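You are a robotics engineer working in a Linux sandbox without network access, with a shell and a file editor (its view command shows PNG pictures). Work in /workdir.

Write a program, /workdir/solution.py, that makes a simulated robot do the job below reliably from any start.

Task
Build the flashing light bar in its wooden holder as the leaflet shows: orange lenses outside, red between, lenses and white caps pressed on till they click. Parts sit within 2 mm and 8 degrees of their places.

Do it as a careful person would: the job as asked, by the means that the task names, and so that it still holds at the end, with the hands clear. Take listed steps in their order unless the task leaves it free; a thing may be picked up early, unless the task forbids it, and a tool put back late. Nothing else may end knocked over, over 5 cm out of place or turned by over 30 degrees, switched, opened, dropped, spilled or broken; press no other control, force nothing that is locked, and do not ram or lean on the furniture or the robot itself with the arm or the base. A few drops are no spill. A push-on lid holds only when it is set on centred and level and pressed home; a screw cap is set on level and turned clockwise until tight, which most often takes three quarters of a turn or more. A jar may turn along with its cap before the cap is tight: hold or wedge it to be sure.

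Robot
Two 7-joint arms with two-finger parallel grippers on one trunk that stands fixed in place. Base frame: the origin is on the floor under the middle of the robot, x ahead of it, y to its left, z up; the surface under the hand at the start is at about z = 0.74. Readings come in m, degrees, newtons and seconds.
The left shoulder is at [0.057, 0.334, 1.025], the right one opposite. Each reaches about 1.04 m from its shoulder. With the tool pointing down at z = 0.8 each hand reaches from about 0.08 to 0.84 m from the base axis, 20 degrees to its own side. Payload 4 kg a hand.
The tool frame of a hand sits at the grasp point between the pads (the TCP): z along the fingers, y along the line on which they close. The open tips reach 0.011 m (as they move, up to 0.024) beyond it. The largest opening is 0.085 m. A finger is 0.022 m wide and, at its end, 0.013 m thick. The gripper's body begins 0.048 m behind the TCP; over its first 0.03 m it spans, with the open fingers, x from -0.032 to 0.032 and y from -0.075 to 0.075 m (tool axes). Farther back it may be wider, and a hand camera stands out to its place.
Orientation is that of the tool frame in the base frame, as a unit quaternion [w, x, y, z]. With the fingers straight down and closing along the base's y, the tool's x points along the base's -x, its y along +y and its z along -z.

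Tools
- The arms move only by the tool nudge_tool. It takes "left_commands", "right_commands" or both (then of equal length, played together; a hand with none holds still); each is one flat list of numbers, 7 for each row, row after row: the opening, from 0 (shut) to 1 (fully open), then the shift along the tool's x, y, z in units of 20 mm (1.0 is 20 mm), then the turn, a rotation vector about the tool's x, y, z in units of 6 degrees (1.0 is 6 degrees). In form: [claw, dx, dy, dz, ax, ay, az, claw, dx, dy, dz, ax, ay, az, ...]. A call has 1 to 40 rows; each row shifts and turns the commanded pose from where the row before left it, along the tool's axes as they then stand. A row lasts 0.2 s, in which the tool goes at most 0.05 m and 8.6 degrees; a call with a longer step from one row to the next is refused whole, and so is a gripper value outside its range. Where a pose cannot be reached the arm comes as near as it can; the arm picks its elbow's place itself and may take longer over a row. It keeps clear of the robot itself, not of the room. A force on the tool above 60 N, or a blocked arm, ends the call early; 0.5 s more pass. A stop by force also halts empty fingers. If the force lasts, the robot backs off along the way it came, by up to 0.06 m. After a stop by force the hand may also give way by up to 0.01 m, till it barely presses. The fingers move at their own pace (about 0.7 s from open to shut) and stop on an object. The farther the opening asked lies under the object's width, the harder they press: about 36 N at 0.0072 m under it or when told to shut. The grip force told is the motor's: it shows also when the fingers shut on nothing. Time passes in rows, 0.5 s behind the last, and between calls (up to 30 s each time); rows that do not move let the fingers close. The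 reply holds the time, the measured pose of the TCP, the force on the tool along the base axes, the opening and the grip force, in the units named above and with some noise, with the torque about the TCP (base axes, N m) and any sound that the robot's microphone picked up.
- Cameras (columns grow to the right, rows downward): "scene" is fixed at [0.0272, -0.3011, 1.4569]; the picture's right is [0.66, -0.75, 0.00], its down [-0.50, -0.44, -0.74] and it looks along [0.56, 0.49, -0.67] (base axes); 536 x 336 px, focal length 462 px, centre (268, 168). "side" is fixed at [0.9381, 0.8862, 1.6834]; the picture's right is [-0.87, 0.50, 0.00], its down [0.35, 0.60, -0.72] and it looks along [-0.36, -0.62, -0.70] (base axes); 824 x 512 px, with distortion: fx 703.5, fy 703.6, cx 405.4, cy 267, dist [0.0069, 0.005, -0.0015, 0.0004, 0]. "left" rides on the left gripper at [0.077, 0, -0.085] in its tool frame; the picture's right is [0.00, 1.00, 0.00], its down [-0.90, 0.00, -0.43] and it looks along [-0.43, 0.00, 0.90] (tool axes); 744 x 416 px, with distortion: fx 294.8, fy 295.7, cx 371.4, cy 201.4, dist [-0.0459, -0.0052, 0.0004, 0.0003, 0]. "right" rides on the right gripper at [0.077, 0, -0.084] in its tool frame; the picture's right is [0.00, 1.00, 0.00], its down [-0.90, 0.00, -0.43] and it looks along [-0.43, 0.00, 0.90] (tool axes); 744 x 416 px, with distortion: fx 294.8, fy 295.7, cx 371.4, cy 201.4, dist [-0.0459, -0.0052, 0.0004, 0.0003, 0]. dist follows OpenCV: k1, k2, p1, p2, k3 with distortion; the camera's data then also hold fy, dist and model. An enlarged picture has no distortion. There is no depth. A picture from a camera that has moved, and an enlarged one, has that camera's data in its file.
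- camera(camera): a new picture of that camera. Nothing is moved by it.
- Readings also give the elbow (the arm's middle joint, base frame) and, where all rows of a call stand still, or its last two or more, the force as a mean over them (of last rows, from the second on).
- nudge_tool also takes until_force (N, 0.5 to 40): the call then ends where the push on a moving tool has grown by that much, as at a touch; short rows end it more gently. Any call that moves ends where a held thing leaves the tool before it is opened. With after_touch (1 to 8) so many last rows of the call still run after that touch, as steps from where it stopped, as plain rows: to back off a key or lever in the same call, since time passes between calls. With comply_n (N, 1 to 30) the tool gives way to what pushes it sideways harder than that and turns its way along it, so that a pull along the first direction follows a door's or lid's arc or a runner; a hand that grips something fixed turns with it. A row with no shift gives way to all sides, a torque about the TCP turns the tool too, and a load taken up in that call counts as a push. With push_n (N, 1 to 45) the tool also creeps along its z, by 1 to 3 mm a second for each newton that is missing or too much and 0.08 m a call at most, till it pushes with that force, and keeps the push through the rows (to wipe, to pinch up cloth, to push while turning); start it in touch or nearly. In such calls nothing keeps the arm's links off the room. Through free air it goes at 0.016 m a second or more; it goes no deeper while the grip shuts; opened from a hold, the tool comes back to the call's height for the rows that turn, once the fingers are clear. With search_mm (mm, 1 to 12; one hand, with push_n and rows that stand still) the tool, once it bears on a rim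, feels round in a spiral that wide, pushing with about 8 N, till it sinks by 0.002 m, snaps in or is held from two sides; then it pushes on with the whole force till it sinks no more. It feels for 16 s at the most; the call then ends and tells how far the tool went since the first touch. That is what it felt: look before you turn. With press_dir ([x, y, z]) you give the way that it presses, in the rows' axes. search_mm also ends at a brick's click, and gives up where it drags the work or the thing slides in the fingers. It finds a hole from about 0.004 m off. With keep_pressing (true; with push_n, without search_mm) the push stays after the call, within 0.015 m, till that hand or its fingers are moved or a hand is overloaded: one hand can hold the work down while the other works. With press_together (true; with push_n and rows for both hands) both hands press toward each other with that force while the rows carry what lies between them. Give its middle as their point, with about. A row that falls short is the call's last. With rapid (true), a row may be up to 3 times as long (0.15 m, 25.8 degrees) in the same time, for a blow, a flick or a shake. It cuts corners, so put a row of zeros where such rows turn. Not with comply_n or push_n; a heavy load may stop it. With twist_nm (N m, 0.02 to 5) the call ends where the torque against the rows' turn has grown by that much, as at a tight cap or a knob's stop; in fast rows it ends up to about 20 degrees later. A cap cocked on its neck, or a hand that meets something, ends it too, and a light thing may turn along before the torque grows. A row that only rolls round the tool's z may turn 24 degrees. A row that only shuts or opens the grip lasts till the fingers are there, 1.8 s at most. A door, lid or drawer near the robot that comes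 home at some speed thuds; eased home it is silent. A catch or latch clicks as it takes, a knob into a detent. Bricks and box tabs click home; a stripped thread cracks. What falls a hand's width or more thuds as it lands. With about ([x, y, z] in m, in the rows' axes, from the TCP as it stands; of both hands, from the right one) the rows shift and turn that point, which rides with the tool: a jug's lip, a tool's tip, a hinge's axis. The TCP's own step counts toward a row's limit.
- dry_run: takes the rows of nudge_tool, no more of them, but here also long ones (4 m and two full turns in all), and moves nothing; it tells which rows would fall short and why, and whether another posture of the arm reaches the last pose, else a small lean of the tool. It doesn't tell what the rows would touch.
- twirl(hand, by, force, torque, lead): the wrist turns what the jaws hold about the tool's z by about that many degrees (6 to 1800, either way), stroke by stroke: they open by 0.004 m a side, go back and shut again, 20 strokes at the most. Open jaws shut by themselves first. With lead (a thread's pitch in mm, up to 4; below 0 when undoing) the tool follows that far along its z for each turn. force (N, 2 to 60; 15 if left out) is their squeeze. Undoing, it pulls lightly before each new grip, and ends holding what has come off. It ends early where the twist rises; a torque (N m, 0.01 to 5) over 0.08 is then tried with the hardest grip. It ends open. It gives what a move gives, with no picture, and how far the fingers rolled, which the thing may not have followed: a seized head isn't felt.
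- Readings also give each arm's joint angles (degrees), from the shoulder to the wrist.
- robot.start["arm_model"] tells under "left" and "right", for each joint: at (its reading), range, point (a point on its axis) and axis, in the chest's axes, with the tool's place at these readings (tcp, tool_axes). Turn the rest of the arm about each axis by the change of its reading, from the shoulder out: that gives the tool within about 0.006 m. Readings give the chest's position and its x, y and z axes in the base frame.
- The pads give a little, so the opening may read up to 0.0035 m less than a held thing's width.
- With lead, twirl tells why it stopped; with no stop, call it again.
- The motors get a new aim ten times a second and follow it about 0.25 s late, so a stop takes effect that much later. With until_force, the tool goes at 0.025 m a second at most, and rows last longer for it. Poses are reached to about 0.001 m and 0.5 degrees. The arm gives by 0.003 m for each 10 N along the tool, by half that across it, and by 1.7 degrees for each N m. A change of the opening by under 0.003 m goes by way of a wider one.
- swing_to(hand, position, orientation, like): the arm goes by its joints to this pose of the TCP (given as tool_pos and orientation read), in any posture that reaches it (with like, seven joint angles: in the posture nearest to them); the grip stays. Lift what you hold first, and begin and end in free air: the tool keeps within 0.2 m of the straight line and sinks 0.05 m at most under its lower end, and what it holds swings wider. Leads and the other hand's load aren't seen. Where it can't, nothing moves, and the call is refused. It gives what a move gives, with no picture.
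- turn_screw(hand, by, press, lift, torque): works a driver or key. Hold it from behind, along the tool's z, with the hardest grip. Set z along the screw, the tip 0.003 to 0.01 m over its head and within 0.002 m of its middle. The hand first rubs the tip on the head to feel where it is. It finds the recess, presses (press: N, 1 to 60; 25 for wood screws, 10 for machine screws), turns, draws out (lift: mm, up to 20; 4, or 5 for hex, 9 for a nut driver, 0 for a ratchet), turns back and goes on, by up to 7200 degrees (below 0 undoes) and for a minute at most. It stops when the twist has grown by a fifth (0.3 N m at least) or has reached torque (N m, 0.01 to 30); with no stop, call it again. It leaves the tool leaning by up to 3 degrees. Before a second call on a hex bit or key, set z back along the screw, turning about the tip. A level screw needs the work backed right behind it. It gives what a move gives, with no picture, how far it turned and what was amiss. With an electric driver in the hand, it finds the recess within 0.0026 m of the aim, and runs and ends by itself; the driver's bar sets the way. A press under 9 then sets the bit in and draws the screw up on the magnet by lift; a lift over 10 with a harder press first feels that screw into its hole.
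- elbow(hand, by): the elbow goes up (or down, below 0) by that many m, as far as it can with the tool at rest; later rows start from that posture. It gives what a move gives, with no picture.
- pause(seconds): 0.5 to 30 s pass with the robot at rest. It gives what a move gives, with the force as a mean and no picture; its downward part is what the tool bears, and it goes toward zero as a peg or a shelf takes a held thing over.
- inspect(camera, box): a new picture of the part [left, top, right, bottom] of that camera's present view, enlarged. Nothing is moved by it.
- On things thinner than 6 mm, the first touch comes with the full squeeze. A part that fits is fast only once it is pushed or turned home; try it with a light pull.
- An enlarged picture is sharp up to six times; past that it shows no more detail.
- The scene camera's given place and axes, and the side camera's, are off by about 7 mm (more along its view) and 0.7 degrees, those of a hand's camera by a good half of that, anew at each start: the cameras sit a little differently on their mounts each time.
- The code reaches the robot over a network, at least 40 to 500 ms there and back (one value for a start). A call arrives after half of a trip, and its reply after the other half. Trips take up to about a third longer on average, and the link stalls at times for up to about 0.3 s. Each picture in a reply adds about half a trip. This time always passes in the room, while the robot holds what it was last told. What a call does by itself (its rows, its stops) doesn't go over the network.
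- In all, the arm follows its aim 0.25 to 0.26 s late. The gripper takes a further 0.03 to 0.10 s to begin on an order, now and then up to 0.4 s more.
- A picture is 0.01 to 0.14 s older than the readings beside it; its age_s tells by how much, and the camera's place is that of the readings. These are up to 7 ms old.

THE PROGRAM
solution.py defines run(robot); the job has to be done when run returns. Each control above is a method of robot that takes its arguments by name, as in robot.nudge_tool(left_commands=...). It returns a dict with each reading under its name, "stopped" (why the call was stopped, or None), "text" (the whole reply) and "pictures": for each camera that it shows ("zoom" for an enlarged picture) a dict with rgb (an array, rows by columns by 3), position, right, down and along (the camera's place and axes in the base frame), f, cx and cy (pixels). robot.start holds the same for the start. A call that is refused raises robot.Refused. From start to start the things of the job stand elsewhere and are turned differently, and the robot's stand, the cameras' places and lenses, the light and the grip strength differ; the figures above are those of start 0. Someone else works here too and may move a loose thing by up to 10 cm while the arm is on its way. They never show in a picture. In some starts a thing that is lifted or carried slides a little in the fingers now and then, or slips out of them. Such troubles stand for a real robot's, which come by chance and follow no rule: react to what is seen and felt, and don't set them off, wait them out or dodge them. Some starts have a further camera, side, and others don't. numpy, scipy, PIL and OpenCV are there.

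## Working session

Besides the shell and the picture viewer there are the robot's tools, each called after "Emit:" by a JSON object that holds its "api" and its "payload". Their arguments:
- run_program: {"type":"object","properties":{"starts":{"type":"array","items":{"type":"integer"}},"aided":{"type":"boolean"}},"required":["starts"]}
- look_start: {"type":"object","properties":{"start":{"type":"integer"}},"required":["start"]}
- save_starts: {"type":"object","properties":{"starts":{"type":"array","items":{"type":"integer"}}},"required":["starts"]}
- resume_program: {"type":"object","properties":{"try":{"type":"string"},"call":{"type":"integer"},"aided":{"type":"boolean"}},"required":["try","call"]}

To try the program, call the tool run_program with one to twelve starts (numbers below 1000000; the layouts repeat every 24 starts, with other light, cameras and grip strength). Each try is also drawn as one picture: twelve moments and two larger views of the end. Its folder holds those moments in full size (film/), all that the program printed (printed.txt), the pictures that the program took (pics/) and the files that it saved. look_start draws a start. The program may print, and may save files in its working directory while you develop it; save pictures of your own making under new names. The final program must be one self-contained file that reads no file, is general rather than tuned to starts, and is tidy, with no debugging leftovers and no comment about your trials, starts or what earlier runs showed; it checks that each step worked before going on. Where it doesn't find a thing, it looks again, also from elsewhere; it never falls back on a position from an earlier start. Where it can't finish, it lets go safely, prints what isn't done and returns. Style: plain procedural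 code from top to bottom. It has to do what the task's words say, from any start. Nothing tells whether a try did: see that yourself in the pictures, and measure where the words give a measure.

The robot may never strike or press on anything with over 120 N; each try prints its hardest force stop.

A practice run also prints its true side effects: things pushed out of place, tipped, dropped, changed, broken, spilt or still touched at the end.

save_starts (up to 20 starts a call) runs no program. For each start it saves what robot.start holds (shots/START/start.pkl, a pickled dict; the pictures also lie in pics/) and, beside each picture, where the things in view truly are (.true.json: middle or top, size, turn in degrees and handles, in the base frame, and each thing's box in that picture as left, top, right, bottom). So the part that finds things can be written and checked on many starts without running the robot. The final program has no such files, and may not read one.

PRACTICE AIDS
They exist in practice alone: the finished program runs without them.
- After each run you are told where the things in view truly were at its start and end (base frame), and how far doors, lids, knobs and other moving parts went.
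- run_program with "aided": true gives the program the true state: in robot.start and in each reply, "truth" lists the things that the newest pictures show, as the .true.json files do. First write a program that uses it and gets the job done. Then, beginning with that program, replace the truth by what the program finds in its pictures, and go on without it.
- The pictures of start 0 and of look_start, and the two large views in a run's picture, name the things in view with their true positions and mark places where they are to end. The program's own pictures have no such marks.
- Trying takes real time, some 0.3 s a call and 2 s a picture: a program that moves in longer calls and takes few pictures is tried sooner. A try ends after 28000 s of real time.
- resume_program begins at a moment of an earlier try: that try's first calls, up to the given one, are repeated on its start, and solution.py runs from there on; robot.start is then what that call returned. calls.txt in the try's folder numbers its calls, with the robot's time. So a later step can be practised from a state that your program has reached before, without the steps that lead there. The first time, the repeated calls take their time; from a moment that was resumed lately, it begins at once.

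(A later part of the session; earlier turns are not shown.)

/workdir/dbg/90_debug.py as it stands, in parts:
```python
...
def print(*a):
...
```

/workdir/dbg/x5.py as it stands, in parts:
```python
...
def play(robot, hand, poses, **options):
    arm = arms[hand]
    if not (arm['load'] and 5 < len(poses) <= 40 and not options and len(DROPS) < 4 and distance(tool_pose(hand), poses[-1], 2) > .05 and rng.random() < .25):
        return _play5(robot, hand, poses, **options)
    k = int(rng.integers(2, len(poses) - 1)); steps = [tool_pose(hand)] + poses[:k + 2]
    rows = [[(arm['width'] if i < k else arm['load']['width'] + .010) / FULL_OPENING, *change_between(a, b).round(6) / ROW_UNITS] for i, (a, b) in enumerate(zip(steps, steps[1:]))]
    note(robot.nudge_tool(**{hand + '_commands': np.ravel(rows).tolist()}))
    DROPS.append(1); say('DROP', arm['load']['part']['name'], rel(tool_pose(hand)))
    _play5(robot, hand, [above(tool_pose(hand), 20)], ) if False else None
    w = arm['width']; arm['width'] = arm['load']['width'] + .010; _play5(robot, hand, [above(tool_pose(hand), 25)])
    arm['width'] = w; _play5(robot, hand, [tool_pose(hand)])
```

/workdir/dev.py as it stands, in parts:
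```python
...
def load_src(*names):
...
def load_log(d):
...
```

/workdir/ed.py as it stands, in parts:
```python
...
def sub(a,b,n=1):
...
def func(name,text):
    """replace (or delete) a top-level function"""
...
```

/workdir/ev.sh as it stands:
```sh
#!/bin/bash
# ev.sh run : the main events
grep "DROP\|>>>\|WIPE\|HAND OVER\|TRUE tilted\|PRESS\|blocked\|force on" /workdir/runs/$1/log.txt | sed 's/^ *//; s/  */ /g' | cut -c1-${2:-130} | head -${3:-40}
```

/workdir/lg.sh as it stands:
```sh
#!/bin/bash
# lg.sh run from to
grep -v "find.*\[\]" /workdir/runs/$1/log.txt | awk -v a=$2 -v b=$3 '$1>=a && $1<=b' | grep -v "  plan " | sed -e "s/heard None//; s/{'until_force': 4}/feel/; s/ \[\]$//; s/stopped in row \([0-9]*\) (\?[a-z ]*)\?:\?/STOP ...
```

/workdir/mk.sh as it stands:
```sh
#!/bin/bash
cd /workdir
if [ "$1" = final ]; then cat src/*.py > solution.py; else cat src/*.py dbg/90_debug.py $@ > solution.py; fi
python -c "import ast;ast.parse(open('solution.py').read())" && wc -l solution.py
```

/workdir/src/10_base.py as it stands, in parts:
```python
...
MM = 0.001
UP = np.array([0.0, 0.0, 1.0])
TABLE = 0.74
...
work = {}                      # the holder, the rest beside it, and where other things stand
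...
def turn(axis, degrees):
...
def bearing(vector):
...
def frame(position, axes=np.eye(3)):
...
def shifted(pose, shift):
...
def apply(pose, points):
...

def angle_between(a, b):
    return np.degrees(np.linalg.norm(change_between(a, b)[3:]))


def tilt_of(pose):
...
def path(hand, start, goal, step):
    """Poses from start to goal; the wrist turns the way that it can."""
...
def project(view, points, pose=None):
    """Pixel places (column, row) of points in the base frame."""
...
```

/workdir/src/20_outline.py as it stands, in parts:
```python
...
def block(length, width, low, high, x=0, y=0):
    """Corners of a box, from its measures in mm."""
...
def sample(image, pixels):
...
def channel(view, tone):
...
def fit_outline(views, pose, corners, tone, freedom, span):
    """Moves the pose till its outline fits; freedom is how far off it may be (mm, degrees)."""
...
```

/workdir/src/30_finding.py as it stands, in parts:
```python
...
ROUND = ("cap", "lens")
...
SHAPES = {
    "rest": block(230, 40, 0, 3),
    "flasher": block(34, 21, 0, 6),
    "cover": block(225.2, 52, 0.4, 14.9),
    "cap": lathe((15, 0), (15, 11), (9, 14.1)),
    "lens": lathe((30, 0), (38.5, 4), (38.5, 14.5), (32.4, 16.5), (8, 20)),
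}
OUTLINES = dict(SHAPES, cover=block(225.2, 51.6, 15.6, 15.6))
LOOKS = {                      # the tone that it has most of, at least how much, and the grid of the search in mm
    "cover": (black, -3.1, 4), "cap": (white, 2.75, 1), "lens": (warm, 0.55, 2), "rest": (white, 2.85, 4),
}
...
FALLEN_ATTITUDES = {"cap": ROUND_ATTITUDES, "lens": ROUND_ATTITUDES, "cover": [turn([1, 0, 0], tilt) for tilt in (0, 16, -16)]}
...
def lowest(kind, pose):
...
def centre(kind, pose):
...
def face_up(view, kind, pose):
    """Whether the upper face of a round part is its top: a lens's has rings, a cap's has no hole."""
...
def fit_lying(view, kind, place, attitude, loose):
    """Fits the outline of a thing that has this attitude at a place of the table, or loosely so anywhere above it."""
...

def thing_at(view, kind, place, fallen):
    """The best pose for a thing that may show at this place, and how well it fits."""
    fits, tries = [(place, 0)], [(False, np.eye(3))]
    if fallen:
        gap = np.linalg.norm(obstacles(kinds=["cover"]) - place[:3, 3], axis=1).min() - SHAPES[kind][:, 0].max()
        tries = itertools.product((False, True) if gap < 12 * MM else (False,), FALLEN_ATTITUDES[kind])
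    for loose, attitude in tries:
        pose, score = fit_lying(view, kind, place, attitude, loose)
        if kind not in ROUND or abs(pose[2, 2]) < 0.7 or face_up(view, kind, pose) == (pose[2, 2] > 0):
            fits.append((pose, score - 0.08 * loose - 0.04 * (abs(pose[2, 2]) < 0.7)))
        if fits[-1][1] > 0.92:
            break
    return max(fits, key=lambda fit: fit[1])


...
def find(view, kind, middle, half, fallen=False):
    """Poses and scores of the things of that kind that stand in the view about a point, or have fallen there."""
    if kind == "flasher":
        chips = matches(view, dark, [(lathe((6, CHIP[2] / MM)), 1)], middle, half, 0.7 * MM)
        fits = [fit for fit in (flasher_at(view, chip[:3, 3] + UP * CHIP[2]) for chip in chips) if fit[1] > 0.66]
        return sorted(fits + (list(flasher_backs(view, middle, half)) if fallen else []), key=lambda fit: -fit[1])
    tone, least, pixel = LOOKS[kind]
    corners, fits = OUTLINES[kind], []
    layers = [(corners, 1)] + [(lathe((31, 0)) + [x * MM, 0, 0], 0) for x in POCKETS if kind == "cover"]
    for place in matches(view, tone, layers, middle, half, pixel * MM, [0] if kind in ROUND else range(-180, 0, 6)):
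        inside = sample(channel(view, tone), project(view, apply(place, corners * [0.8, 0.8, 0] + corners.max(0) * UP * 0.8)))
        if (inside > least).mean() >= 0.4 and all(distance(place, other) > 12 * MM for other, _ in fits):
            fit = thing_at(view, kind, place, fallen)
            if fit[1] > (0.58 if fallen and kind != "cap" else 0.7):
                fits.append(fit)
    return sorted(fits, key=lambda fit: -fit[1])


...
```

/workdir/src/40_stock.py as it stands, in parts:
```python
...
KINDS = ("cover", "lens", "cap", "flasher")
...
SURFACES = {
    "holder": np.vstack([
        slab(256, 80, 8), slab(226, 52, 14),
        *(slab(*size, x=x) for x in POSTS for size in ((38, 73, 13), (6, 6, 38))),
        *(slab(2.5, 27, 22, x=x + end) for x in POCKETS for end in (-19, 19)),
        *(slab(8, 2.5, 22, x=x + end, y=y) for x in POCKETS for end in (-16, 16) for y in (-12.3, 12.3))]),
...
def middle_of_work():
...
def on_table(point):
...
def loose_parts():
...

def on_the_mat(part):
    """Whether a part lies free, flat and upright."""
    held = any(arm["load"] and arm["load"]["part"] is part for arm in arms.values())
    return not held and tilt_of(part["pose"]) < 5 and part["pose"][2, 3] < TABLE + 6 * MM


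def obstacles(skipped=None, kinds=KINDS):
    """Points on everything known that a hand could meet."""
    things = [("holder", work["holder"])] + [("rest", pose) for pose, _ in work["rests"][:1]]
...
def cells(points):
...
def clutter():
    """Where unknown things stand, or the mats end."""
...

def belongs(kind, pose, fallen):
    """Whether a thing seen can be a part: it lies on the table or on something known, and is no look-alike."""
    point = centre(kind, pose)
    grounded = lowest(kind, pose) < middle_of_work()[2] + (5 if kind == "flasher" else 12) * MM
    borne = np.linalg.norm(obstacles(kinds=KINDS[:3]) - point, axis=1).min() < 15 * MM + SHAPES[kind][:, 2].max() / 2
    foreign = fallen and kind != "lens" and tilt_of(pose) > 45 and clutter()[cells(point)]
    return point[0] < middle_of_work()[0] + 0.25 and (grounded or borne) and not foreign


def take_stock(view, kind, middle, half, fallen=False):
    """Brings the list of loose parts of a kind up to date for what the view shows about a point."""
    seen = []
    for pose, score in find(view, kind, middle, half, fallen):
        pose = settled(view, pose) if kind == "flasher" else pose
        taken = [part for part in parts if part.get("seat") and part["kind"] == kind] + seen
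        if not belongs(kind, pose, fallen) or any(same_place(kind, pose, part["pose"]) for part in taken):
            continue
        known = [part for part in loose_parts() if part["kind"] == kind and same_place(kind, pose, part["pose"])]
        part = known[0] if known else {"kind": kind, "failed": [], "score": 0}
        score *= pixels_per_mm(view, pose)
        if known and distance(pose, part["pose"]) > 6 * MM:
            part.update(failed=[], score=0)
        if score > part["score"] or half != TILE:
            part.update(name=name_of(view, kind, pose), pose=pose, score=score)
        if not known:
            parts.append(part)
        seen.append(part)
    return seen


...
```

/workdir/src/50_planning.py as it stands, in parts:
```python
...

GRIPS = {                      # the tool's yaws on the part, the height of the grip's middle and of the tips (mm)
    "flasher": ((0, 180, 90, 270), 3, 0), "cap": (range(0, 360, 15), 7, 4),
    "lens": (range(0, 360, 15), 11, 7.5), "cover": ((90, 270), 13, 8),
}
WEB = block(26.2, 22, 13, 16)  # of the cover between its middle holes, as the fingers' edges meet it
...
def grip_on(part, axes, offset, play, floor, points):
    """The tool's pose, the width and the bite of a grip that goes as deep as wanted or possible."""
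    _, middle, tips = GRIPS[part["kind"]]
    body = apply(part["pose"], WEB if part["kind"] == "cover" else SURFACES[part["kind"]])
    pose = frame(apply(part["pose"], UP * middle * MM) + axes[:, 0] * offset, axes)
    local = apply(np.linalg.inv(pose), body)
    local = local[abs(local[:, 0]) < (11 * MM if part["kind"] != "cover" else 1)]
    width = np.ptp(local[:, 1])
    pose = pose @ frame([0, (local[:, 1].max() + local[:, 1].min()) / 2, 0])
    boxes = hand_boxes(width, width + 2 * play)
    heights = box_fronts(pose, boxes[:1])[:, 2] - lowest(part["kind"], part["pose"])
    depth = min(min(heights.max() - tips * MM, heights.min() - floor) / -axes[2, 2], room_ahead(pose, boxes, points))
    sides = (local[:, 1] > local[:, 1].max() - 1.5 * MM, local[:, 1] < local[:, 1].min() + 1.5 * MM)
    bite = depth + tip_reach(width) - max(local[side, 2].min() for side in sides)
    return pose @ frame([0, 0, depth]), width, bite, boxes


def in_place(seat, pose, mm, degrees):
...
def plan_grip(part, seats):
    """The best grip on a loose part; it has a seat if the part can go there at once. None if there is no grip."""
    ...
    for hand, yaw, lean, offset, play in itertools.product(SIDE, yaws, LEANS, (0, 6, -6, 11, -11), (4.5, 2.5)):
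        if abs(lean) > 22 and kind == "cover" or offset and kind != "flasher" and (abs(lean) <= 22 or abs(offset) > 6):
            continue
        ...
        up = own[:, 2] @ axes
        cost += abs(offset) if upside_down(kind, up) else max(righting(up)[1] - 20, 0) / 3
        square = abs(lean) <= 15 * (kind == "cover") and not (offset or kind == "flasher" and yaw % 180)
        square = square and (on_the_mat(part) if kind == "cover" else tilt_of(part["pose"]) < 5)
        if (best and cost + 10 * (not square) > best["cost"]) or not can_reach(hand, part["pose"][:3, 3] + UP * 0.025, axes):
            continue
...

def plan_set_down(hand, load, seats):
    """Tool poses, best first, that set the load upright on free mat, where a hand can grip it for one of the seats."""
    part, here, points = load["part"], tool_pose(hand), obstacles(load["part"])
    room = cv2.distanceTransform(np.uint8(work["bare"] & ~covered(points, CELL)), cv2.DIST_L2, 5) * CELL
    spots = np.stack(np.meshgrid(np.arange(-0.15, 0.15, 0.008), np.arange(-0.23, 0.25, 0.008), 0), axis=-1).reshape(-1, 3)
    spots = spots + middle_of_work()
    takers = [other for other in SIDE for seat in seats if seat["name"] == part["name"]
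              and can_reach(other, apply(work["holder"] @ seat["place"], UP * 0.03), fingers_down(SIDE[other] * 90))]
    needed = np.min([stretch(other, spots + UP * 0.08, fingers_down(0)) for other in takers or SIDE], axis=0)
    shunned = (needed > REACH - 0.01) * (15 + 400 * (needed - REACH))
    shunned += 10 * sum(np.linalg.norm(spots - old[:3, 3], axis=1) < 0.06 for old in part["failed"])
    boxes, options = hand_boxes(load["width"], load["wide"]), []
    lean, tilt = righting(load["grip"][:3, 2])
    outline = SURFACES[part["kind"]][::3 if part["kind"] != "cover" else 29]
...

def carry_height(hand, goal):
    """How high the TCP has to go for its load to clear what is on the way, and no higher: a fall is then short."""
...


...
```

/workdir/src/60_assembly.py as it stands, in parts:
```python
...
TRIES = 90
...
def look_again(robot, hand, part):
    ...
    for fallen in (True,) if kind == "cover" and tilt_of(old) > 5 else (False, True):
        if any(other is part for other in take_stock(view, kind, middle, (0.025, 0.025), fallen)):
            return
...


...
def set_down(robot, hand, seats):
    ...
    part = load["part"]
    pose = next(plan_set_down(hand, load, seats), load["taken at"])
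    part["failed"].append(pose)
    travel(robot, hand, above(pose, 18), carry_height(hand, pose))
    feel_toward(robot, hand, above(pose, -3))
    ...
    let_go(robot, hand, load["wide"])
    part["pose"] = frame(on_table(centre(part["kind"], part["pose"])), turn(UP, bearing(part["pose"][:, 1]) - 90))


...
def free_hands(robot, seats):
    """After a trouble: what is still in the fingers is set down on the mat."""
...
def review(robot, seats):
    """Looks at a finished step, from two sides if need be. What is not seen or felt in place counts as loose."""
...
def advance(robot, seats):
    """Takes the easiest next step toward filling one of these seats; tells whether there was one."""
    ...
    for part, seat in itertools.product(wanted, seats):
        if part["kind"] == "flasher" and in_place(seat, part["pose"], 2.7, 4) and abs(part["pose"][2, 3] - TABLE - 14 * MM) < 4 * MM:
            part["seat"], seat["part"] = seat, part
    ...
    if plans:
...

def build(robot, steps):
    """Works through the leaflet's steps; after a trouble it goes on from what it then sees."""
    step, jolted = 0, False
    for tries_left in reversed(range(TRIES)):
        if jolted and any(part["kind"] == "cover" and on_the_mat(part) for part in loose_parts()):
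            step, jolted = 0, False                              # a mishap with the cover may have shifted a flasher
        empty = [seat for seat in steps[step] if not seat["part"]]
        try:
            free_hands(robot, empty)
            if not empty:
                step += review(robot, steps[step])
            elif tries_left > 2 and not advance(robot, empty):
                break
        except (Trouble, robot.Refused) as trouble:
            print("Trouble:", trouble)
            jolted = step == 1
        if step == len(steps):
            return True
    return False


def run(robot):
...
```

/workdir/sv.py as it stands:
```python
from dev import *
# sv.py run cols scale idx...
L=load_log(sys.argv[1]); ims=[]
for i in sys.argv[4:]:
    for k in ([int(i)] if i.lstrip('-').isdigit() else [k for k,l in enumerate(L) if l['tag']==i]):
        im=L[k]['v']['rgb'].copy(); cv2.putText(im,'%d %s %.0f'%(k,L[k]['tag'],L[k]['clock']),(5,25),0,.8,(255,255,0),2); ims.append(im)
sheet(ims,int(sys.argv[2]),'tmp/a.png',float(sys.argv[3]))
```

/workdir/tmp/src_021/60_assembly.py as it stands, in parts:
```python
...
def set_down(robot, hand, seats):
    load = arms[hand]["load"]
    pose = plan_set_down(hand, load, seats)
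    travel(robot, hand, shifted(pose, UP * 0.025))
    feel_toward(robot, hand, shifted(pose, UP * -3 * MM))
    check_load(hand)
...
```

```bash
cd /workdir; cat > t8.py <<'E'
from dev import *
g=load_src(); globals().update(g)
rows=[]
for run in sorted(glob.glob('runs/02[1267]*')):
    if not os.path.exists(run+'/log.pkl'): continue
    L=load_log(run); work.update(pickle.load(open(run+'/work.pkl','rb'))); H=work['holder'][:3,3]
    n=0
    for i,l in enumerate(L):
        v=l['v']; t=[t for t in l['truth'] or [] if 'cover' in t['name']]
        if not t or l['tag'] not in ('look_again','review','drop') or l['kind']: continue
        t=t[0]; c=np.array(t['centre'])
        if np.linalg.norm(project(v,c)-[372,208])>110: continue
        if l['tag']=='review' and n>3: continue
        n+=1
        place=frame(np.append(c[:2]+[.002,-.002],c[2]-.008),turn(UP,t['yaw']+2)); out=[]
        for shape in (block(225.2, 51.6, 15.6, 15.6), block(225.2, 52, 0.4, 15.6)):
            OUTLINES['cover']=shape
            p,s=fit_lying(v,'cover',place,np.eye(3),False); out.append('%s q%.2f'%(((centre('cover',p)-c)/MM)[:2].round(1),s))
        print(run[5:],i,l['tag'][:6],'z%.0f t%d'%((c[2]-TABLE)/MM,t['tilt']),*out)
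E
python t8.py | head -60
```

```text
021_start24 26 look_a z8 t0 [0.1 0.3] q0.97 [-4.   0.7] q0.62
021_start24 27 review z22 t0 [0.8 0.1] q0.59 [0.3 0. ] q0.62
021_start24 28 review z22 t0 [ 0.7 -0. ] q0.90 [ 1.1 -0.1] q0.97
021_start24 31 review z22 t0 [-0.5  0.2] q0.55 [-1.   0.2] q0.56
021_start30 29 look_a z8 t0 [ 0.7 -0.1] q0.96 [ 0.7 -0.1] q0.63
021_start30 32 look_a z8 t0 [-0.  -0.4] q0.96 [-4.3 -0.5] q0.54
021_start30 33 review z22 t0 [ 0.5 -0.1] q0.62 [0.1 0.1] q0.60
021_start30 34 review z22 t0 [0.5 0.1] q0.84 [ 1.  -0.3] q0.88
021_start33 26 look_a z8 t0 [0.  0.4] q1.00 [-0.   0.4] q1.00
021_start33 27 look_a z8 t0 [0.  0.6] q0.92 [-1.6  0.7] q0.61
021_start33 33 look_a z8 t0 [0.1 0.5] q0.81 [-1.8  0.8] q0.80
021_start33 34 review z22 t0 [-0.3 -0.4] q0.69 [-0.6 -0.5] q0.62
021_start34 24 look_a z8 t0 [-0.1 -0.5] q0.93 [-4.4 -0.6] q0.54
021_start34 25 review z22 t0 [0.7 0.2] q0.59 [0.2 0.1] q0.61
021_start34 26 review z22 t0 [0.4 0.1] q0.62 [0.9 0.1] q0.73
021_start34 29 review z22 t0 [0.1 0.7] q0.53 [-0.5  0.6] q0.58
021_start35 32 look_a z8 t0 [0. 0.] q0.94 [-4.4  0.2] q0.58
021_start35 33 review z22 t0 [0.4 0.1] q0.60 [-0.1  0.3] q0.62
021_start35 34 review z22 t0 [0.1 0.3] q0.81 [0.6 0.2] q0.89
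021_start35 37 review z22 t0 [-0.2  0.4] q0.55 [-0.8  0.2] q0.55
022_start48 14 look_a z8 t0 [-0.   0.7] q0.94 [-4.1  1.2] q0.63
022_start48 16 drop z15 t15 [-0.8  0.9] q0.83 [-0.1  2.9] q0.42
022_start48 17 drop z15 t15 [ 1.6 -2.3] q0.58 [ 0.8 -2.9] q0.90
022_start51 14 look_a z8 t0 [ 0.1 -0.3] q0.65 [-0.3 -0.3] q0.88
022_start51 16 look_a z8 t0 [-0.2  0. ] q0.96 [-0.4 -0. ] q0.68
022_start51 28 drop z22 t0 [0.2 0.4] q0.93 [0.3 0.4] q0.78
022_start51 38 drop z22 t0 [ 0. -0.] q0.93 [-1.6 -0.1] q0.57
022_start51 55 drop z22 t0 [-4.1  0.6] q0.57 [0.3 0.6] q0.60
022_start51 60 drop z22 t0 [-4.5 -0.2] q0.57 [-1.2 -0.1] q0.57
022_start51 61 drop z22 t0 [-0.   2.7] q0.47 [0.4 7.6] q0.48
022_start51 62 drop z22 t0 [1. 0.] q0.00 [0.7 3.5] q0.72
022_start54 14 look_a z8 t0 [ 0.5 -0.2] q0.93 [ 0.4 -0.1] q0.65
022_start54 16 drop z15 t17 [-1.8 -0.2] q0.83 [-0.1 -0.6] q0.51
022_start54 17 drop z15 t17 [2.1 1.6] q0.44 [0.5 1.9] q0.54
022_start58 14 look_a z8 t0 [0.3 0.5] q0.88 [-4.   0.4] q0.55
022_start58 16 drop z15 t15 [-1.5 -1.6] q0.83 [-0.8 -1.1] q0.76
022_start58 17 drop z15 t15 [1.7 2. ] q0.46 [0.6 2. ] q0.72
026_start31 25 look_a z8 t0 [-0.4  0.5] q0.95 [-0.5  0.5] q0.96
026_start31 26 review z22 t0 [ 0.2 -0. ] q0.59 [-0.4 -0.1] q0.54
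026_start31 27 review z22 t0 [0.1 2. ] q0.61 [-0.5  1. ] q0.93
026_start31 32 review z22 t0 [ 0.3 -0.3] q0.53 [-0.5 -0.6] q0.48
026_start50 24 look_a z8 t0 [-0.1  0.7] q0.81 [-0.4  0.8] q0.71
026_start50 25 review z22 t0 [-0.2  0.8] q0.63 [-0.5  0.7] q0.58
026_start50 26 review z22 t0 [0.3 0.6] q0.91 [0.3 0.4] q0.98
026_start50 29 review z22 t0 [0.9 0.1] q0.58 [0.6 0.1] q0.58
027_start72 27 look_a z8 t0 [-0.3  0.4] q0.94 [-4.4  0.9] q0.62
027_start72 28 review z22 t0 [0.1 0.6] q0.72 [-1.9  0.6] q0.56
027_start72 31 review z22 t0 [ 0.7 -0.1] q0.64 [-1.2 -0. ] q0.51
027_start72 41 review z22 t0 [-3.   0.6] q0.25 [-1.2  0.2] q0.51
027_start73 32 look_a z8 t0 [0.4 0. ] q1.00 [0.3 0. ] q1.00
027_start73 33 look_a z8 t0 [1.  0.2] q0.94 [-0.8  0.2] q0.61
027_start73 35 look_a z22 t0 [ 5.5 -0. ] q0.54 [1.6 0.1] q0.73
027_start73 36 look_a z22 t0 [-4.8  0.3] q0.54 [-1.1  0.4] q0.94
027_start73 37 look_a z22 t0 [ 1. -0.] q1.00 [ 1. -0.] q1.00
027_start75 24 look_a z8 t0 [ 0.1 -0.4] q0.89 [-0.1 -0.5] q0.68
027_start75 25 review z22 t0 [0.5 0.1] q0.80 [0.3 0. ] q0.62
027_start75 35 review z22 t0 [0.3 0. ] q0.75 [-0.  0.] q0.54
027_start75 46 review z22 t0 [-3.7  0.4] q0.00 [-0.5 -0.1] q0.44
027_start77 35 look_a z8 t0 [-0.1 -0.3] q0.96 [-4.7 -0. ] q0.58
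027_start77 36 review z22 t0 [0.5 0.2] q0.68 [0.1 0.2] q0.61
```

```bash
cd /workdir && python - <<'E'
from ed import *
sub('''OUTLINES = dict(SHAPES, cover=block(225.2, 51.6, 15.6, 15.6))
''','''OUTLINES = {kind: [shape] for kind, shape in SHAPES.items()}
OUTLINES["cover"] = [block(225.2, 51.6, 15.6, 15.6), block(225.2, 52, 0.4, 15.6)]   # its sides may mirror the mat
''')
func('fit_lying','''
def fit_lying(view, kind, place, outline, attitude, loose):
    """Fits the outline of a thing that has this attitude at a place of the table, or loosely so anywhere above it."""
    tone, least, pixel = LOOKS[kind]
    body, span = SHAPES[kind] @ attitude.T, 2 + 2 * pixel
    inner = frame(-(body.max(0) + body.min(0)) / 2, attitude)
    pose = shifted(place, UP * np.ptp(body[:, 2]) / 2)
    sight = view["pose"][:3, 3] - pose[:3, 3]
    pose = shifted(pose, sight / sight[2] * 12 * MM * loose)
    freedom = (10, 10, 12, 20, 20, 20) if loose else (span, span, 0.3, 0.2, 0.2, 4 + 16 * (attitude[2, 2] < 0.5))
    pose, score = fit_outline([view], pose, apply(inner, outline), tone, freedom, span)
    inside = sample(channel(view, tone), project(view, apply(pose, apply(inner, OUTLINES[kind][0]) * 0.8)))
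    low = lowest(kind, pose @ inner) - place[2, 3]
    return pose @ inner, score * ((inside > least).mean() >= 0.5 and -6 * MM < low < 42 * MM)
''')
func('thing_at','''
def thing_at(view, kind, place, fallen):
    """The best pose for a thing that may show at this place, and how well it fits."""
    fits, ways, attitudes = [(place, 0)], [False], FALLEN_ATTITUDES[kind] if fallen else [np.eye(3)]
    if fallen and gap_to(obstacles(kinds=["cover"]), place[:3, 3]) < SHAPES[kind][:, 0].max() + 12 * MM:
        ways.append(True)
    for loose, attitude, outline in itertools.product(ways, attitudes, OUTLINES[kind]):
        pose, score = fit_lying(view, kind, place, outline, attitude, loose)
        if kind not in ROUND or abs(pose[2, 2]) < 0.7 or face_up(view, kind, pose) == (pose[2, 2] > 0):
            fits.append((pose, score - 0.08 * loose - 0.04 * (abs(pose[2, 2]) < 0.7 or outline is not OUTLINES[kind][0])))
        if fits[-1][1] > 0.92:
            break
    return max(fits, key=lambda fit: fit[1])
''')
sub('''def angle_between(a, b):''','''def gap_to(points, point):
    return np.linalg.norm(points - point, axis=1).min()


def angle_between(a, b):''')
sub('''np.linalg.norm(obstacles(kinds=KINDS[:3]) - point, axis=1).min() <''','''gap_to(obstacles(kinds=KINDS[:3]), point) <''')
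sub('''    corners, fits = OUTLINES[kind], []
''','''    corners, fits = OUTLINES[kind][0], []
    yaws, likeness = [0] if kind in ROUND else range(-180, 0, 6), 0.35 if fallen and kind == "cover" else 0.5
''')
sub('''pixel * MM, [0] if kind in ROUND else range(-180, 0, 6)):''','''pixel * MM, yaws, likeness):''')
E
cat > t7.py <<'E'
from dev import *
g=load_src(); globals().update(g)
for run in sys.argv[1:]:
  L=load_log(run); work.update(pickle.load(open(run+'/work.pkl','rb'))); H=work['holder'][:3,3]
  for i,l in enumerate(L):
    v=l['v']; t=[t for t in l['truth'] or [] if 'cover' in t['name']]
    if not t or l['kind']: continue
    t=t[0]; c=np.array(t['centre'])
    if l['tag'] not in ('survey','look_again','drop') or c[2]<TABLE+.012 or np.linalg.norm(project(v,c)-[372,208])>190 or (t['tilt']<2 and i not in (34,35,36)): continue
    t0=time.time(); f=find(v,'cover',on_table(c),(.05,.05),True)
    print(run[5:],i,l['tag'][:6],'z%.0f t%d'%((c[2]-TABLE)/MM,t['tilt']),['%s t%.0f q%.2f'%(((centre('cover',p)-c)/MM).round(),tilt_of(p),s) for p,s in f],'%.1fs'%(time.time()-t0))
E
python t7.py runs/027_start73 runs/022_start{48,54,58} | cut -c1-130
```

```text
027_start73 34 survey z22 t0 ['[ 3.  0. -8.] t16 q0.82'] 1.5s
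027_start73 35 look_a z22 t0 ['[ 2. -0.  1.] t4 q0.68'] 1.6s
027_start73 36 look_a z22 t0 ['[-2.  1.  1.] t2 q0.73'] 1.6s
027_start73 38 survey z29 t20 [] 1.5s
027_start73 47 survey z29 t20 ['[1. 0. 0.] t19 q0.85'] 1.4s
027_start73 56 survey z29 t20 ['[-0.  6. 12.] t17 q0.73', '[  2. -45.   4.] t4 q0.66'] 3.4s
022_start48 15 drop z15 t15 ['[ 1. -1. -1.] t16 q0.96'] 2.8s
022_start48 16 drop z15 t15 ['[ 1. -0. -1.] t16 q0.95', '[ 1. 53. -7.] t0 q0.70'] 2.0s
022_start48 17 drop z15 t15 ['[ 0. -0. -1.] t16 q0.99', '[-0. 55. -0.] t16 q0.73'] 1.9s
022_start48 27 drop z15 t15 ['[ 1. -0. -2.] t17 q0.93', '[ -0. -54.  -7.] t1 q0.65'] 1.9s
022_start48 31 drop z12 t9 ['[ 1. -1.  0.] t12 q0.76'] 2.4s
022_start48 32 drop z12 t9 [] 2.2s
022_start48 41 drop z12 t9 ['[ 2. -0. -3.] t13 q0.81'] 1.4s
022_start48 45 drop z12 t9 ['[ 1.  0. -1.] t12 q0.76'] 2.4s
022_start48 51 drop z12 t9 ['[ 1.  1. -1.] t12 q0.76'] 2.4s
022_start48 55 drop z12 t9 ['[ 1.  0. -1.] t12 q0.75'] 3.5s
022_start48 60 drop z12 t9 ['[ 1.  0. -0.] t13 q0.75'] 2.4s
022_start48 66 drop z12 t9 ['[ 0. -0. -1.] t12 q0.70'] 2.3s
022_start48 67 drop z12 t9 [] 1.4s
022_start54 15 drop z15 t17 ['[-0. -0. -1.] t17 q0.90', '[-1. 54. -7.] t1 q0.60'] 3.1s
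022_start54 16 drop z15 t17 ['[ 0.  0. -2.] t16 q0.94', '[ 1. 51. -8.] t0 q0.73'] 1.9s
022_start54 17 drop z15 t17 ['[ 1. -4.  6.] t16 q0.81'] 2.4s
022_start54 28 drop z15 t17 ['[-0. -0. -2.] t17 q0.94', '[ -1. -52.  -7.] t1 q0.62'] 1.8s
022_start54 30 drop z15 t17 ['[-0. -0. -2.] t17 q0.92', '[ -1. -53.  -7.] t1 q0.62'] 2.3s
022_start54 34 drop z15 t17 ['[-0. -0. -2.] t19 q0.87', '[-1. 54. -7.] t1 q0.62', '[ -1. -54.  -7.] t1 q0.62'] 3.2s
022_start54 38 drop z15 t17 ['[-0. -0. -2.] t17 q0.93', '[ -7. -37.   8.] t3 q0.62'] 2.0s
022_start54 40 drop z15 t17 ['[-0. -0. -1.] t17 q0.87'] 1.4s
022_start58 15 drop z15 t15 ['[ 1.  0. -1.] t16 q0.94'] 1.0s
022_start58 16 drop z15 t15 ['[-0.  0. -0.] t16 q0.92', '[ -1. -53.   2.] t2 q0.65'] 2.0s
022_start58 17 drop z15 t15 ['[ 0.  0. -0.] t16 q0.86', '[  4. -52.   5.] t2 q0.59'] 2.4s
022_start58 23 drop z15 t15 ['[ 0.  0. -1.] t16 q0.83'] 2.4s
022_start58 33 drop z15 t15 ['[ 0.  1. -1.] t16 q0.92'] 3.1s
022_start58 38 drop z15 t15 ['[ 0.  0. -0.] t16 q0.72'] 1.4s
022_start58 61 drop z15 t15 ['[-0.  1. -1.] t16 q0.83'] 3.4s
```

```bash
cd /workdir && python - <<'E'
from ed import *
sub('''"lens": (range(0, 360, 15), 11, 7.5), "cover": ((90, 270), 13, 8),''','''"lens": (range(0, 360, 15), 11, 7.5), "cover": ((90, 270, 0, 180), 13, 8),''')
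sub('''GRIPS = {                      # the tool's yaws on the part, the height of the grip's middle and of the tips (mm)
''','''GRIPS = {                      # the tool's yaws on the part, the height of the grip's middle and of the tips (mm);
                               # a flasher or the cover goes into its seat only with one of its first two yaws
''')
sub('''    body = apply(part["pose"], WEB if part["kind"] == "cover" else SURFACES[part["kind"]])
''','''    by_web = part["kind"] == "cover" and abs(part["pose"][:3, 0] @ axes[:, 1]) > 0.7
    body = apply(part["pose"], WEB if by_web else SURFACES[part["kind"]])
''')
sub('''    local = local[abs(local[:, 0]) < (11 * MM if part["kind"] != "cover" else 1)]
''','''    local = local[by_web | (abs(local[:, 0]) < 11 * MM)]
''')
sub('''        square = abs(lean) <= 15 * (kind == "cover") and not (offset or kind == "flasher" and yaw % 180)
        square = square and (on_the_mat(part) if kind == "cover" else tilt_of(part["pose"]) < 5)
''','''        square = (kind in ROUND or yaw in yaws[:2]) and not (lean or offset) and tilt_of(part["pose"]) < 5
        if kind == "cover":                                      # one that has fallen is best gripped from outside
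            square = yaw in yaws[:2] and abs(lean) <= 15 and on_the_mat(part)
            cost += 3 * ((yaw in yaws[:2]) != on_the_mat(part))
            play *= 1 if yaw in yaws[:2] else 3
''')
sub('''middle, (0.025, 0.025), fallen)''','''middle, [0.07 if kind == "cover" else 0.025] * 2, fallen)''')
sub('''        if part["kind"] == "flasher" and in_place(seat, part["pose"], 2.7, 4)''','''        if part["kind"] not in ROUND and in_place(seat, part["pose"], 2.7, 4)''')
E
./lg.sh 027_start78 237 420 150 | grep -v "SEEN\|part-goal" | grep -v "feel miss\|{} miss" | sed -n '1,3p;12,44p'; python - <<'E'
from dev import *
L=load_log('runs/027_start78')
print([(i,l['tag'][:6],round(l['clock'])) for i,l in enumerate(L) if 300<l['clock']<420 or 1280<l['clock']<1345])
E
```

```text
237.0 >>> Trouble: the flasher slipped out of the fingers
240.9 look #23 survey
240.9 find flasher ['[0.0 26.2 12.5] y-89 t2 q0.85', '[-0.0 75.1 11.3] y-89 t2 q0.84', '[-12.3 -136.3 4.7] y35 t24 q0.83'] t 9.7
296.4 took w 20.8 grip [0.2 -0.0 25.2]
296.4 FIT flasher 0.07200000000000001
296.4 carry 70 to [0.3 -71.8 57.2] yaw -270 lean 0
302.2 look #26 check_grip
302.2 in hand [1.1 0.2 24.4] tilt 0.3 q 0.74
311.2 fitted
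311.2 WIPE flasher [-13.0 -135.7 7.7] right yaw -30 [0.2 -25.0 0.0]
326.3 R {'push_n': 4} miss [2.5 -1.7 -7.2] F [0.3, 0.3, 0.0] w 0.0/31N 
328.6 look #27 look_again
328.6 find flasher ['[-8.6 -139.5 1.9] y32 t10 q0.74'] t 1.0
328.6 WIPE flasher [-9.7 -138.9 3.3] right yaw -75 [0.3 -25.0 -0.0]
339.2 R {'push_n': 4} miss [0.5 -2.5 -6.1] F [-0.6, 0.3, -0.6] w 0.1/30N 
341.5 look #28 look_again
341.5 find flasher ['[-10.2 -140.1 2.0] y30 t10 q0.76'] t 1.2
341.5 WIPE flasher [-10.5 -138.8 3.5] right yaw -45 [0.1 -25.0 -0.0]
351.9 R {'push_n': 4} miss [2.3 -2.3 -6.6] F [0.0, 0.3, 0.6] w 0.1/32N 
354.2 look #29 look_again
354.2 find flasher ['[-10.2 -141.8 1.4] y30 t10 q0.77'] t 1.3
354.2 WIPE flasher [-11.5 -140.5 3.3] right yaw -30 [0.1 -25.0 -0.0]
364.0 R {'push_n': 4} miss [2.1 -0.9 -3.1] F [0.0, 1.6, 2.3] w 0.0/30N 
366.5 look #30 look_again
366.5 find flasher ['[-7.6 -157.9 -0.2] y27 t0 q0.80'] t 1.1
374.0 look #31 look_again
374.0 find flasher ['[-9.0 -157.1 -0.6] y26 t1 q0.87'] t 1.2
374.0 TAKE flasher right
385.3 took w 34.2 grip [-0.5 0.0 24.5]
385.3 carry 52 to [113.8 -173.5 24.5] yaw -64 lean 0
395.0 look #32 look_again
395.0 find flasher ['[114.3 -174.0 0.4] y27 t1 q0.85'] t 0.9
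395.0 TAKE flasher right
404.5 took w 34.1 grip [-0.3 0.0 24.1]
404.5 carry 52 to [113.9 -173.7 24.1] yaw -63 lean 0
413.5 look #33 look_again
[(26, 'check_', 302), (27, 'look_a', 329), (28, 'look_a', 342), (29, 'look_a', 354), (30, 'look_a', 366), (31, 'look_a', 374), (32, 'look_a', 395), (33, 'look_a', 414), (83, 'look_a', 1282), (84, 'look_a', 1299), (85, 'look_a', 1316), (86, 'look_a', 1321), (87, 'check_', 1336)]
```

```bash
cd /workdir && awk '$1>=374 && $1<=415' runs/027_start78/log.txt | grep " plan\|carry" | cut -c1-150;  awk '$1>=1280 && $1<=1340' runs/027_start78/log.txt | grep " plan\|carry\|find\|took" | cut -c1-150; python sv.py runs/027_start78 3 0.5 27 32 85
```

```text
 374.0   plan flasher [-8.7 -157.0 0.0] t 0.9 right cost 16.3 yaw -64 lean 0 w 34.0/43.0 z 22.1 seat None
 385.3   carry 52 to [113.8 -173.5 24.5] yaw -64 lean 0
 392.7   plan flasher [114.8 -174.4 0.0] t 0.6 right cost 15.8 yaw -64 lean 0 w 34.0/43.0 z 22.1 seat None
 395.0   plan flasher [114.3 -174.2 0.0] t 0.5 right cost 15.8 yaw -63 lean 0 w 34.0/43.0 z 22.1 seat None
 404.5   carry 52 to [113.9 -173.7 24.1] yaw -63 lean 0
 411.2   plan flasher [113.0 -174.4 0.0] t 0.5 right cost 15.8 yaw -63 lean 0 w 34.0/43.0 z 22.1 seat None
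 413.5   plan flasher [113.2 -174.6 0.0] t 0.7 right cost 15.8 yaw -63 lean 0 w 34.0/43.0 z 22.1 seat None
1282.2   find flasher ['[123.2 -174.2 0.4] y50 t1 q0.87'] t 0.6
1282.2   plan flasher [123.2 -174.3 0.0] t 0.3 right cost 15.9 yaw -40 lean 0 w 34.0/43.0 z 22.1 seat None
1289.6   took w 34.2 grip [1.5 0.0 24.4]
1289.6   carry 52 to [123.1 -174.9 24.4] yaw -40 lean 0
1296.6   plan flasher [122.9 -172.6 0.0] t 0.6 right cost 15.9 yaw -40 lean 0 w 34.0/43.0 z 22.1 seat None
1299.1   find flasher ['[123.4 -172.6 0.6] y50 t1 q0.87'] t 0.6
1299.1   plan flasher [123.5 -172.8 0.0] t 0.3 right cost 15.9 yaw -40 lean 0 w 34.0/43.0 z 22.1 seat None
1306.7   took w 34.0 grip [0.4 0.0 24.2]
1306.7   carry 52 to [122.3 -174.2 24.2] yaw -40 lean 0
1313.3   plan flasher [122.1 -173.3 0.0] t 0.7 right cost 15.9 yaw -40 lean 0 w 34.0/43.0 z 22.1 seat None
1315.8   find flasher ['[121.7 -173.2 0.2] y51 t1 q0.85'] t 1.0
1315.8   plan flasher [121.7 -173.2 0.0] t 0.2 right cost 6.3 yaw -129 lean 0 w 21.0/30.0 z 23.1 seat 0.024
1321.3   find flasher ['[121.3 -173.8 -1.0] y50 t1 q0.85'] t 1.0
1321.3   plan flasher [121.7 -173.5 0.0] t 0.2 right cost 5.3 yaw -130 lean 0 w 21.0/30.0 z 23.1 seat 0.024
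1330.6   took w 20.7 grip [1.4 -0.0 25.2]
1330.6   carry 54 to [0.1 -22.6 57.2] yaw -270 lean 0
1337.9   carry 70 to [-5.8 -164.5 24.2] yaw -270 lean 0
```

View /workdir/tmp/a.png

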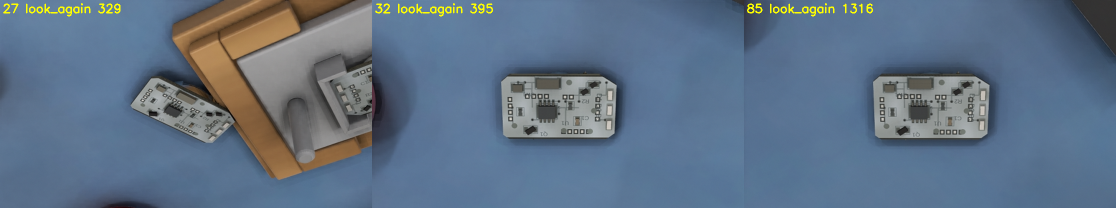

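```bash
cd /workdir && awk '$1>=548 && $1<=700' runs/027_start77/log.txt | grep -v "part-goal\|find.*\[\]\|SEEN" | grep -v "until_force.*None \[" | sed -e "s/heard None//; s/{'until_force': 4}/feel/; s/ \[\]$//; s/^ *//; s/  */ /g" | cut -c1-165 | grep -v "^5[6-9].*play\|^60.*play\|survey" | head -50
```

```text
551.1 play left feel miss [0.9 0.7 1.6] F [-0.4, 0.6, 0.4] w 23.6/0N 
552.4 play left feel miss [0.1 -0.5 -0.1] F [0.1, 0.3, -0.1] w 23.6/0N 
553.6 play left {} miss [0.0 0.0 0.2] F [0.3, -1.5, 1.6] w 15.0/37N 
554.6 took w 15.0 grip [-0.5 0.0 28.3]
554.6 FIT cap 0.10400000000000001
554.6 carry 76 to [-0.2 -104.5 76.3] yaw 90 lean 0
557.3 TRUE tilted white post cap [0.642, 0.217, 0.747] 138.0 88
557.3 play left {} miss [13.5 27.0 1.4] F [-2.2, -3.6, 0.2] w 0.0/30N stopped in row 11 (left hand): the held thing left the tool; the commanded pose is now the meas
557.3 >>> Trouble: the cap slipped out of the fingers
561.3 find cap ['[1.8 84.8 7.5] y5 t90 q0.72'] t 13.8
561.3 plan cap [1.8 84.8 7.5] t 4.4 None
561.3 WIPE cap [1.8 84.8 7.5] left yaw -0 [-8.0 -1.2 -0.0]
588.9 look #41 look_again
588.9 >>> Trouble: the cap is not where it was seen
593.3 find cap ['[-2.5 103.2 36.2] y1 t2 q0.92', '[70.6 117.5 7.8] y-39 t90 q0.76'] t 14.6
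593.3 plan cap [70.6 117.5 7.8] t 1.3 left cost 20.5 yaw 51 lean 29 w 15.0/24.0 z 28.8 seat None
612.8 look #43 look_again
612.8 find cap ['[71.1 117.6 7.9] y-38 t90 q0.96'] t 0.6
612.8 plan cap [71.1 117.6 7.9] t 1.1 left cost 20.5 yaw 52 lean 29 w 15.0/24.0 z 28.8 seat None
612.8 TAKE cap left
616.8 TRUE tilted white post cap [0.639, 0.268, 0.747] -31.0 89
618.8 play left feel miss [-1.3 0.0 0.8] F [0.3, -0.2, -0.8] w 23.8/0N 
620.1 play left feel miss [0.3 -0.9 -1.0] F [-0.4, 1.2, 0.2] w 23.8/0N 
621.3 play left {} miss [0.0 -0.1 -0.1] F [-0.5, 0.2, 0.1] w 0.1/29N 
622.5 play left {} miss [0.0 0.0 0.0] F [0.5, -0.1, 0.1] w 23.7/0N 
623.9 >>> Trouble: the fingers did not close on the cap as they should
623.9 plan cap [71.1 117.6 7.9] t 1.9 left cost 21.6 yaw 232 lean 29 w 15.0/24.0 z 28.8 seat None
633.0 look #44 look_again
633.0 >>> Trouble: the cap is not where it was seen
641.0 find cap ['[-0.3 103.9 36.9] y1 t1 q0.92', '[71.6 161.1 7.5] y61 t90 q0.77'] t 13.6
641.0 plan cap [71.6 161.1 7.5] t 1.1 left cost 20.4 yaw 151 lean 29 w 15.0/24.0 z 28.4 seat None
661.7 look #46 look_again
661.7 find cap ['[68.1 168.9 7.8] y-32 t90 q0.91'] t 0.7
661.7 plan cap [68.1 168.9 7.8] t 1.0 left cost 19.8 yaw 58 lean 29 w 15.0/24.0 z 28.6 seat None
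661.7 TAKE cap left
670.1 play left feel miss [0.8 0.9 -1.2] F [-1.2, -0.6, -0.3] w 23.7/0N 
671.3 play left feel miss [-1.0 -0.4 0.7] F [0.7, -0.2, -0.4] w 23.7/0N 
672.4 play left {} miss [-0.1 0.0 -0.1] F [0.1, 0.3, 1.0] w 14.8/37N 
673.4 TRUE tilted white post cap [0.64, 0.269, 0.769] -31.0 91
673.4 took w 14.8 grip [-6.6 -0.0 27.6]
673.4 carry 85 to [62.2 173.8 26.2] yaw 135 lean 45
679.2 TRUE tilted white post cap [0.551, 0.346, 0.747] 23.0 90
679.2 >>> Trouble: the cap slipped out of the fingers
679.9 play left {} miss [1.2 -0.8 -160.0] F [-0.6, 0.5, 1.4] w 0.4/30N stopped in row 1 (left hand): the held thing left the tool; the commanded pose is now the meas
687.8 >>> Trouble: the left arm fell short of a pose
```

```bash
cd /workdir && python - <<'E'
from ed import *
func('on_the_mat','''
def on_the_mat(part):
    return tilt_of(part["pose"]) < 5 and part["pose"][2, 3] < TABLE + 6 * MM


def laid_flat(kind, pose):
    return frame(on_table(centre(kind, pose)), turn(UP, bearing(pose[:, 1]) - 90))
''')
sub('''    part["pose"] = frame(on_table(centre(part["kind"], part["pose"])), turn(UP, bearing(part["pose"][:, 1]) - 90))
''','''    part["pose"] = laid_flat(part["kind"], part["pose"])
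''')
sub('''    pose = next(plan_set_down(hand, load, seats), load["taken at"])
    part["failed"].append(pose)
''','''    pose = plan_set_down(hand, load, seats)
    part["laid"].append(pose)
''')
sub('''{"kind": kind, "failed": [], "score": 0}''','''{"kind": kind, "failed": [], "laid": [], "score": 0}''')
sub('''    shunned += 10 * sum(np.linalg.norm(spots - old[:3, 3], axis=1) < 0.06 for old in part["failed"])
''','''    shunned += 4 * sum(np.linalg.norm(spots - old[:3, 3], axis=1) < 0.06 for old in part["laid"][:-1])
''')
sub('''def plan_set_down(hand, load, seats):
    """Tool poses, best first, that set the load upright on free mat, where a hand can grip it for one of the seats."""
''','''def free_places(hand, load, seats):
    """Tool poses, best first, that set the load upright on free mat, within reach of a hand that reaches a seat."""
''')
sub('''def carry_height(hand, goal):''','''def plan_set_down(hand, load, seats):
    """The tool's pose for setting the load down, if possible where the next grip can take it to a seat."""
    part, lay = load["part"], load["part"]["pose"]
    poses = list(itertools.islice(free_places(hand, load, seats), 0, 600, 40)) or [load["taken at"]]
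    for pose in poses + poses[:1]:
        part["pose"] = laid_flat(part["kind"], pose @ load["grip"])
        if (plan_grip(part, seats) or {}).get("seat"):
            break
    part["pose"] = lay
    return pose


def carry_height(hand, goal):''')
func('belongs','''
def belongs(kind, pose, fallen):
    """Whether a thing seen can be a part: it lies on the table or on something known, and is no look-alike."""
    point = centre(kind, pose)
    grounded = lowest(kind, pose) < middle_of_work()[2] + (5 if kind == "flasher" else 12) * MM
    borne = gap_to(obstacles(kinds=KINDS[:3]), point) < 15 * MM + SHAPES[kind][:, 2].max() / 2
    over = obstacles(kinds=["cover"]) - point
    buried = kind in ROUND and over[np.linalg.norm(over[:, :2], axis=1) < 3 * MM, 2].max(initial=0) > 4 * MM
    foreign = fallen and kind != "lens" and tilt_of(pose) > 45 and clutter()[cells(point)]
    return point[0] < middle_of_work()[0] + 0.25 and (grounded or borne) and not (buried or foreign)
''')
func('build','''
def build(robot, steps):
    """Works through the leaflet's steps; after a trouble it goes on from what it then sees."""
    step, jolted = 0, False
    for tries_left in reversed(range(TRIES)):
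        empty = [seat for seat in steps[step] if not seat["part"]]
        try:
            free_hands(robot, empty)
            if jolted and any(part["kind"] == "cover" and on_the_mat(part) for part in loose_parts()):
                step, jolted = 0, False                          # a mishap with the cover may have shifted a flasher
            elif not empty:
                step += review(robot, steps[step])
            elif tries_left > 2 and not advance(robot, empty):
                break
        except (Trouble, robot.Refused) as trouble:
            print("Trouble:", trouble)
            jolted = step == 1
        if step == len(steps):
            return True
    return False
''')
sub('''old in part["laid"][:-1])''','''old in part["laid"])''')
E
sed -n '/^def free_places/,/^def plan_set_down/p' src/50_planning.py | grep -n shunned
```

```text
10:    shunned = (needed > REACH - 0.01) * (15 + 400 * (needed - REACH))
11:    shunned += 4 * sum(np.linalg.norm(spots - old[:3, 3], axis=1) < 0.06 for old in part["laid"])
28:        costs = shunned - np.minimum(free, (15 + tilt / 5) * MM) / MM + abs(spin) / 90
```

```bash
cd /workdir && sed -i "s/rng.random() < .25)/rng.random() < (.7 if arm['load']['part']['kind'] == 'cover' and 'cover' not in DROPS else .17))/; s/DROPS.append(1)/DROPS.append(arm['load']['part']['kind'])/; s/len(DROPS) < 4/len(DROPS) < 5/" dbg/x5.py && ./mk.sh dbg/x5.py && cp -r src tmp/src_028
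```

```text
1574 solution.py
```

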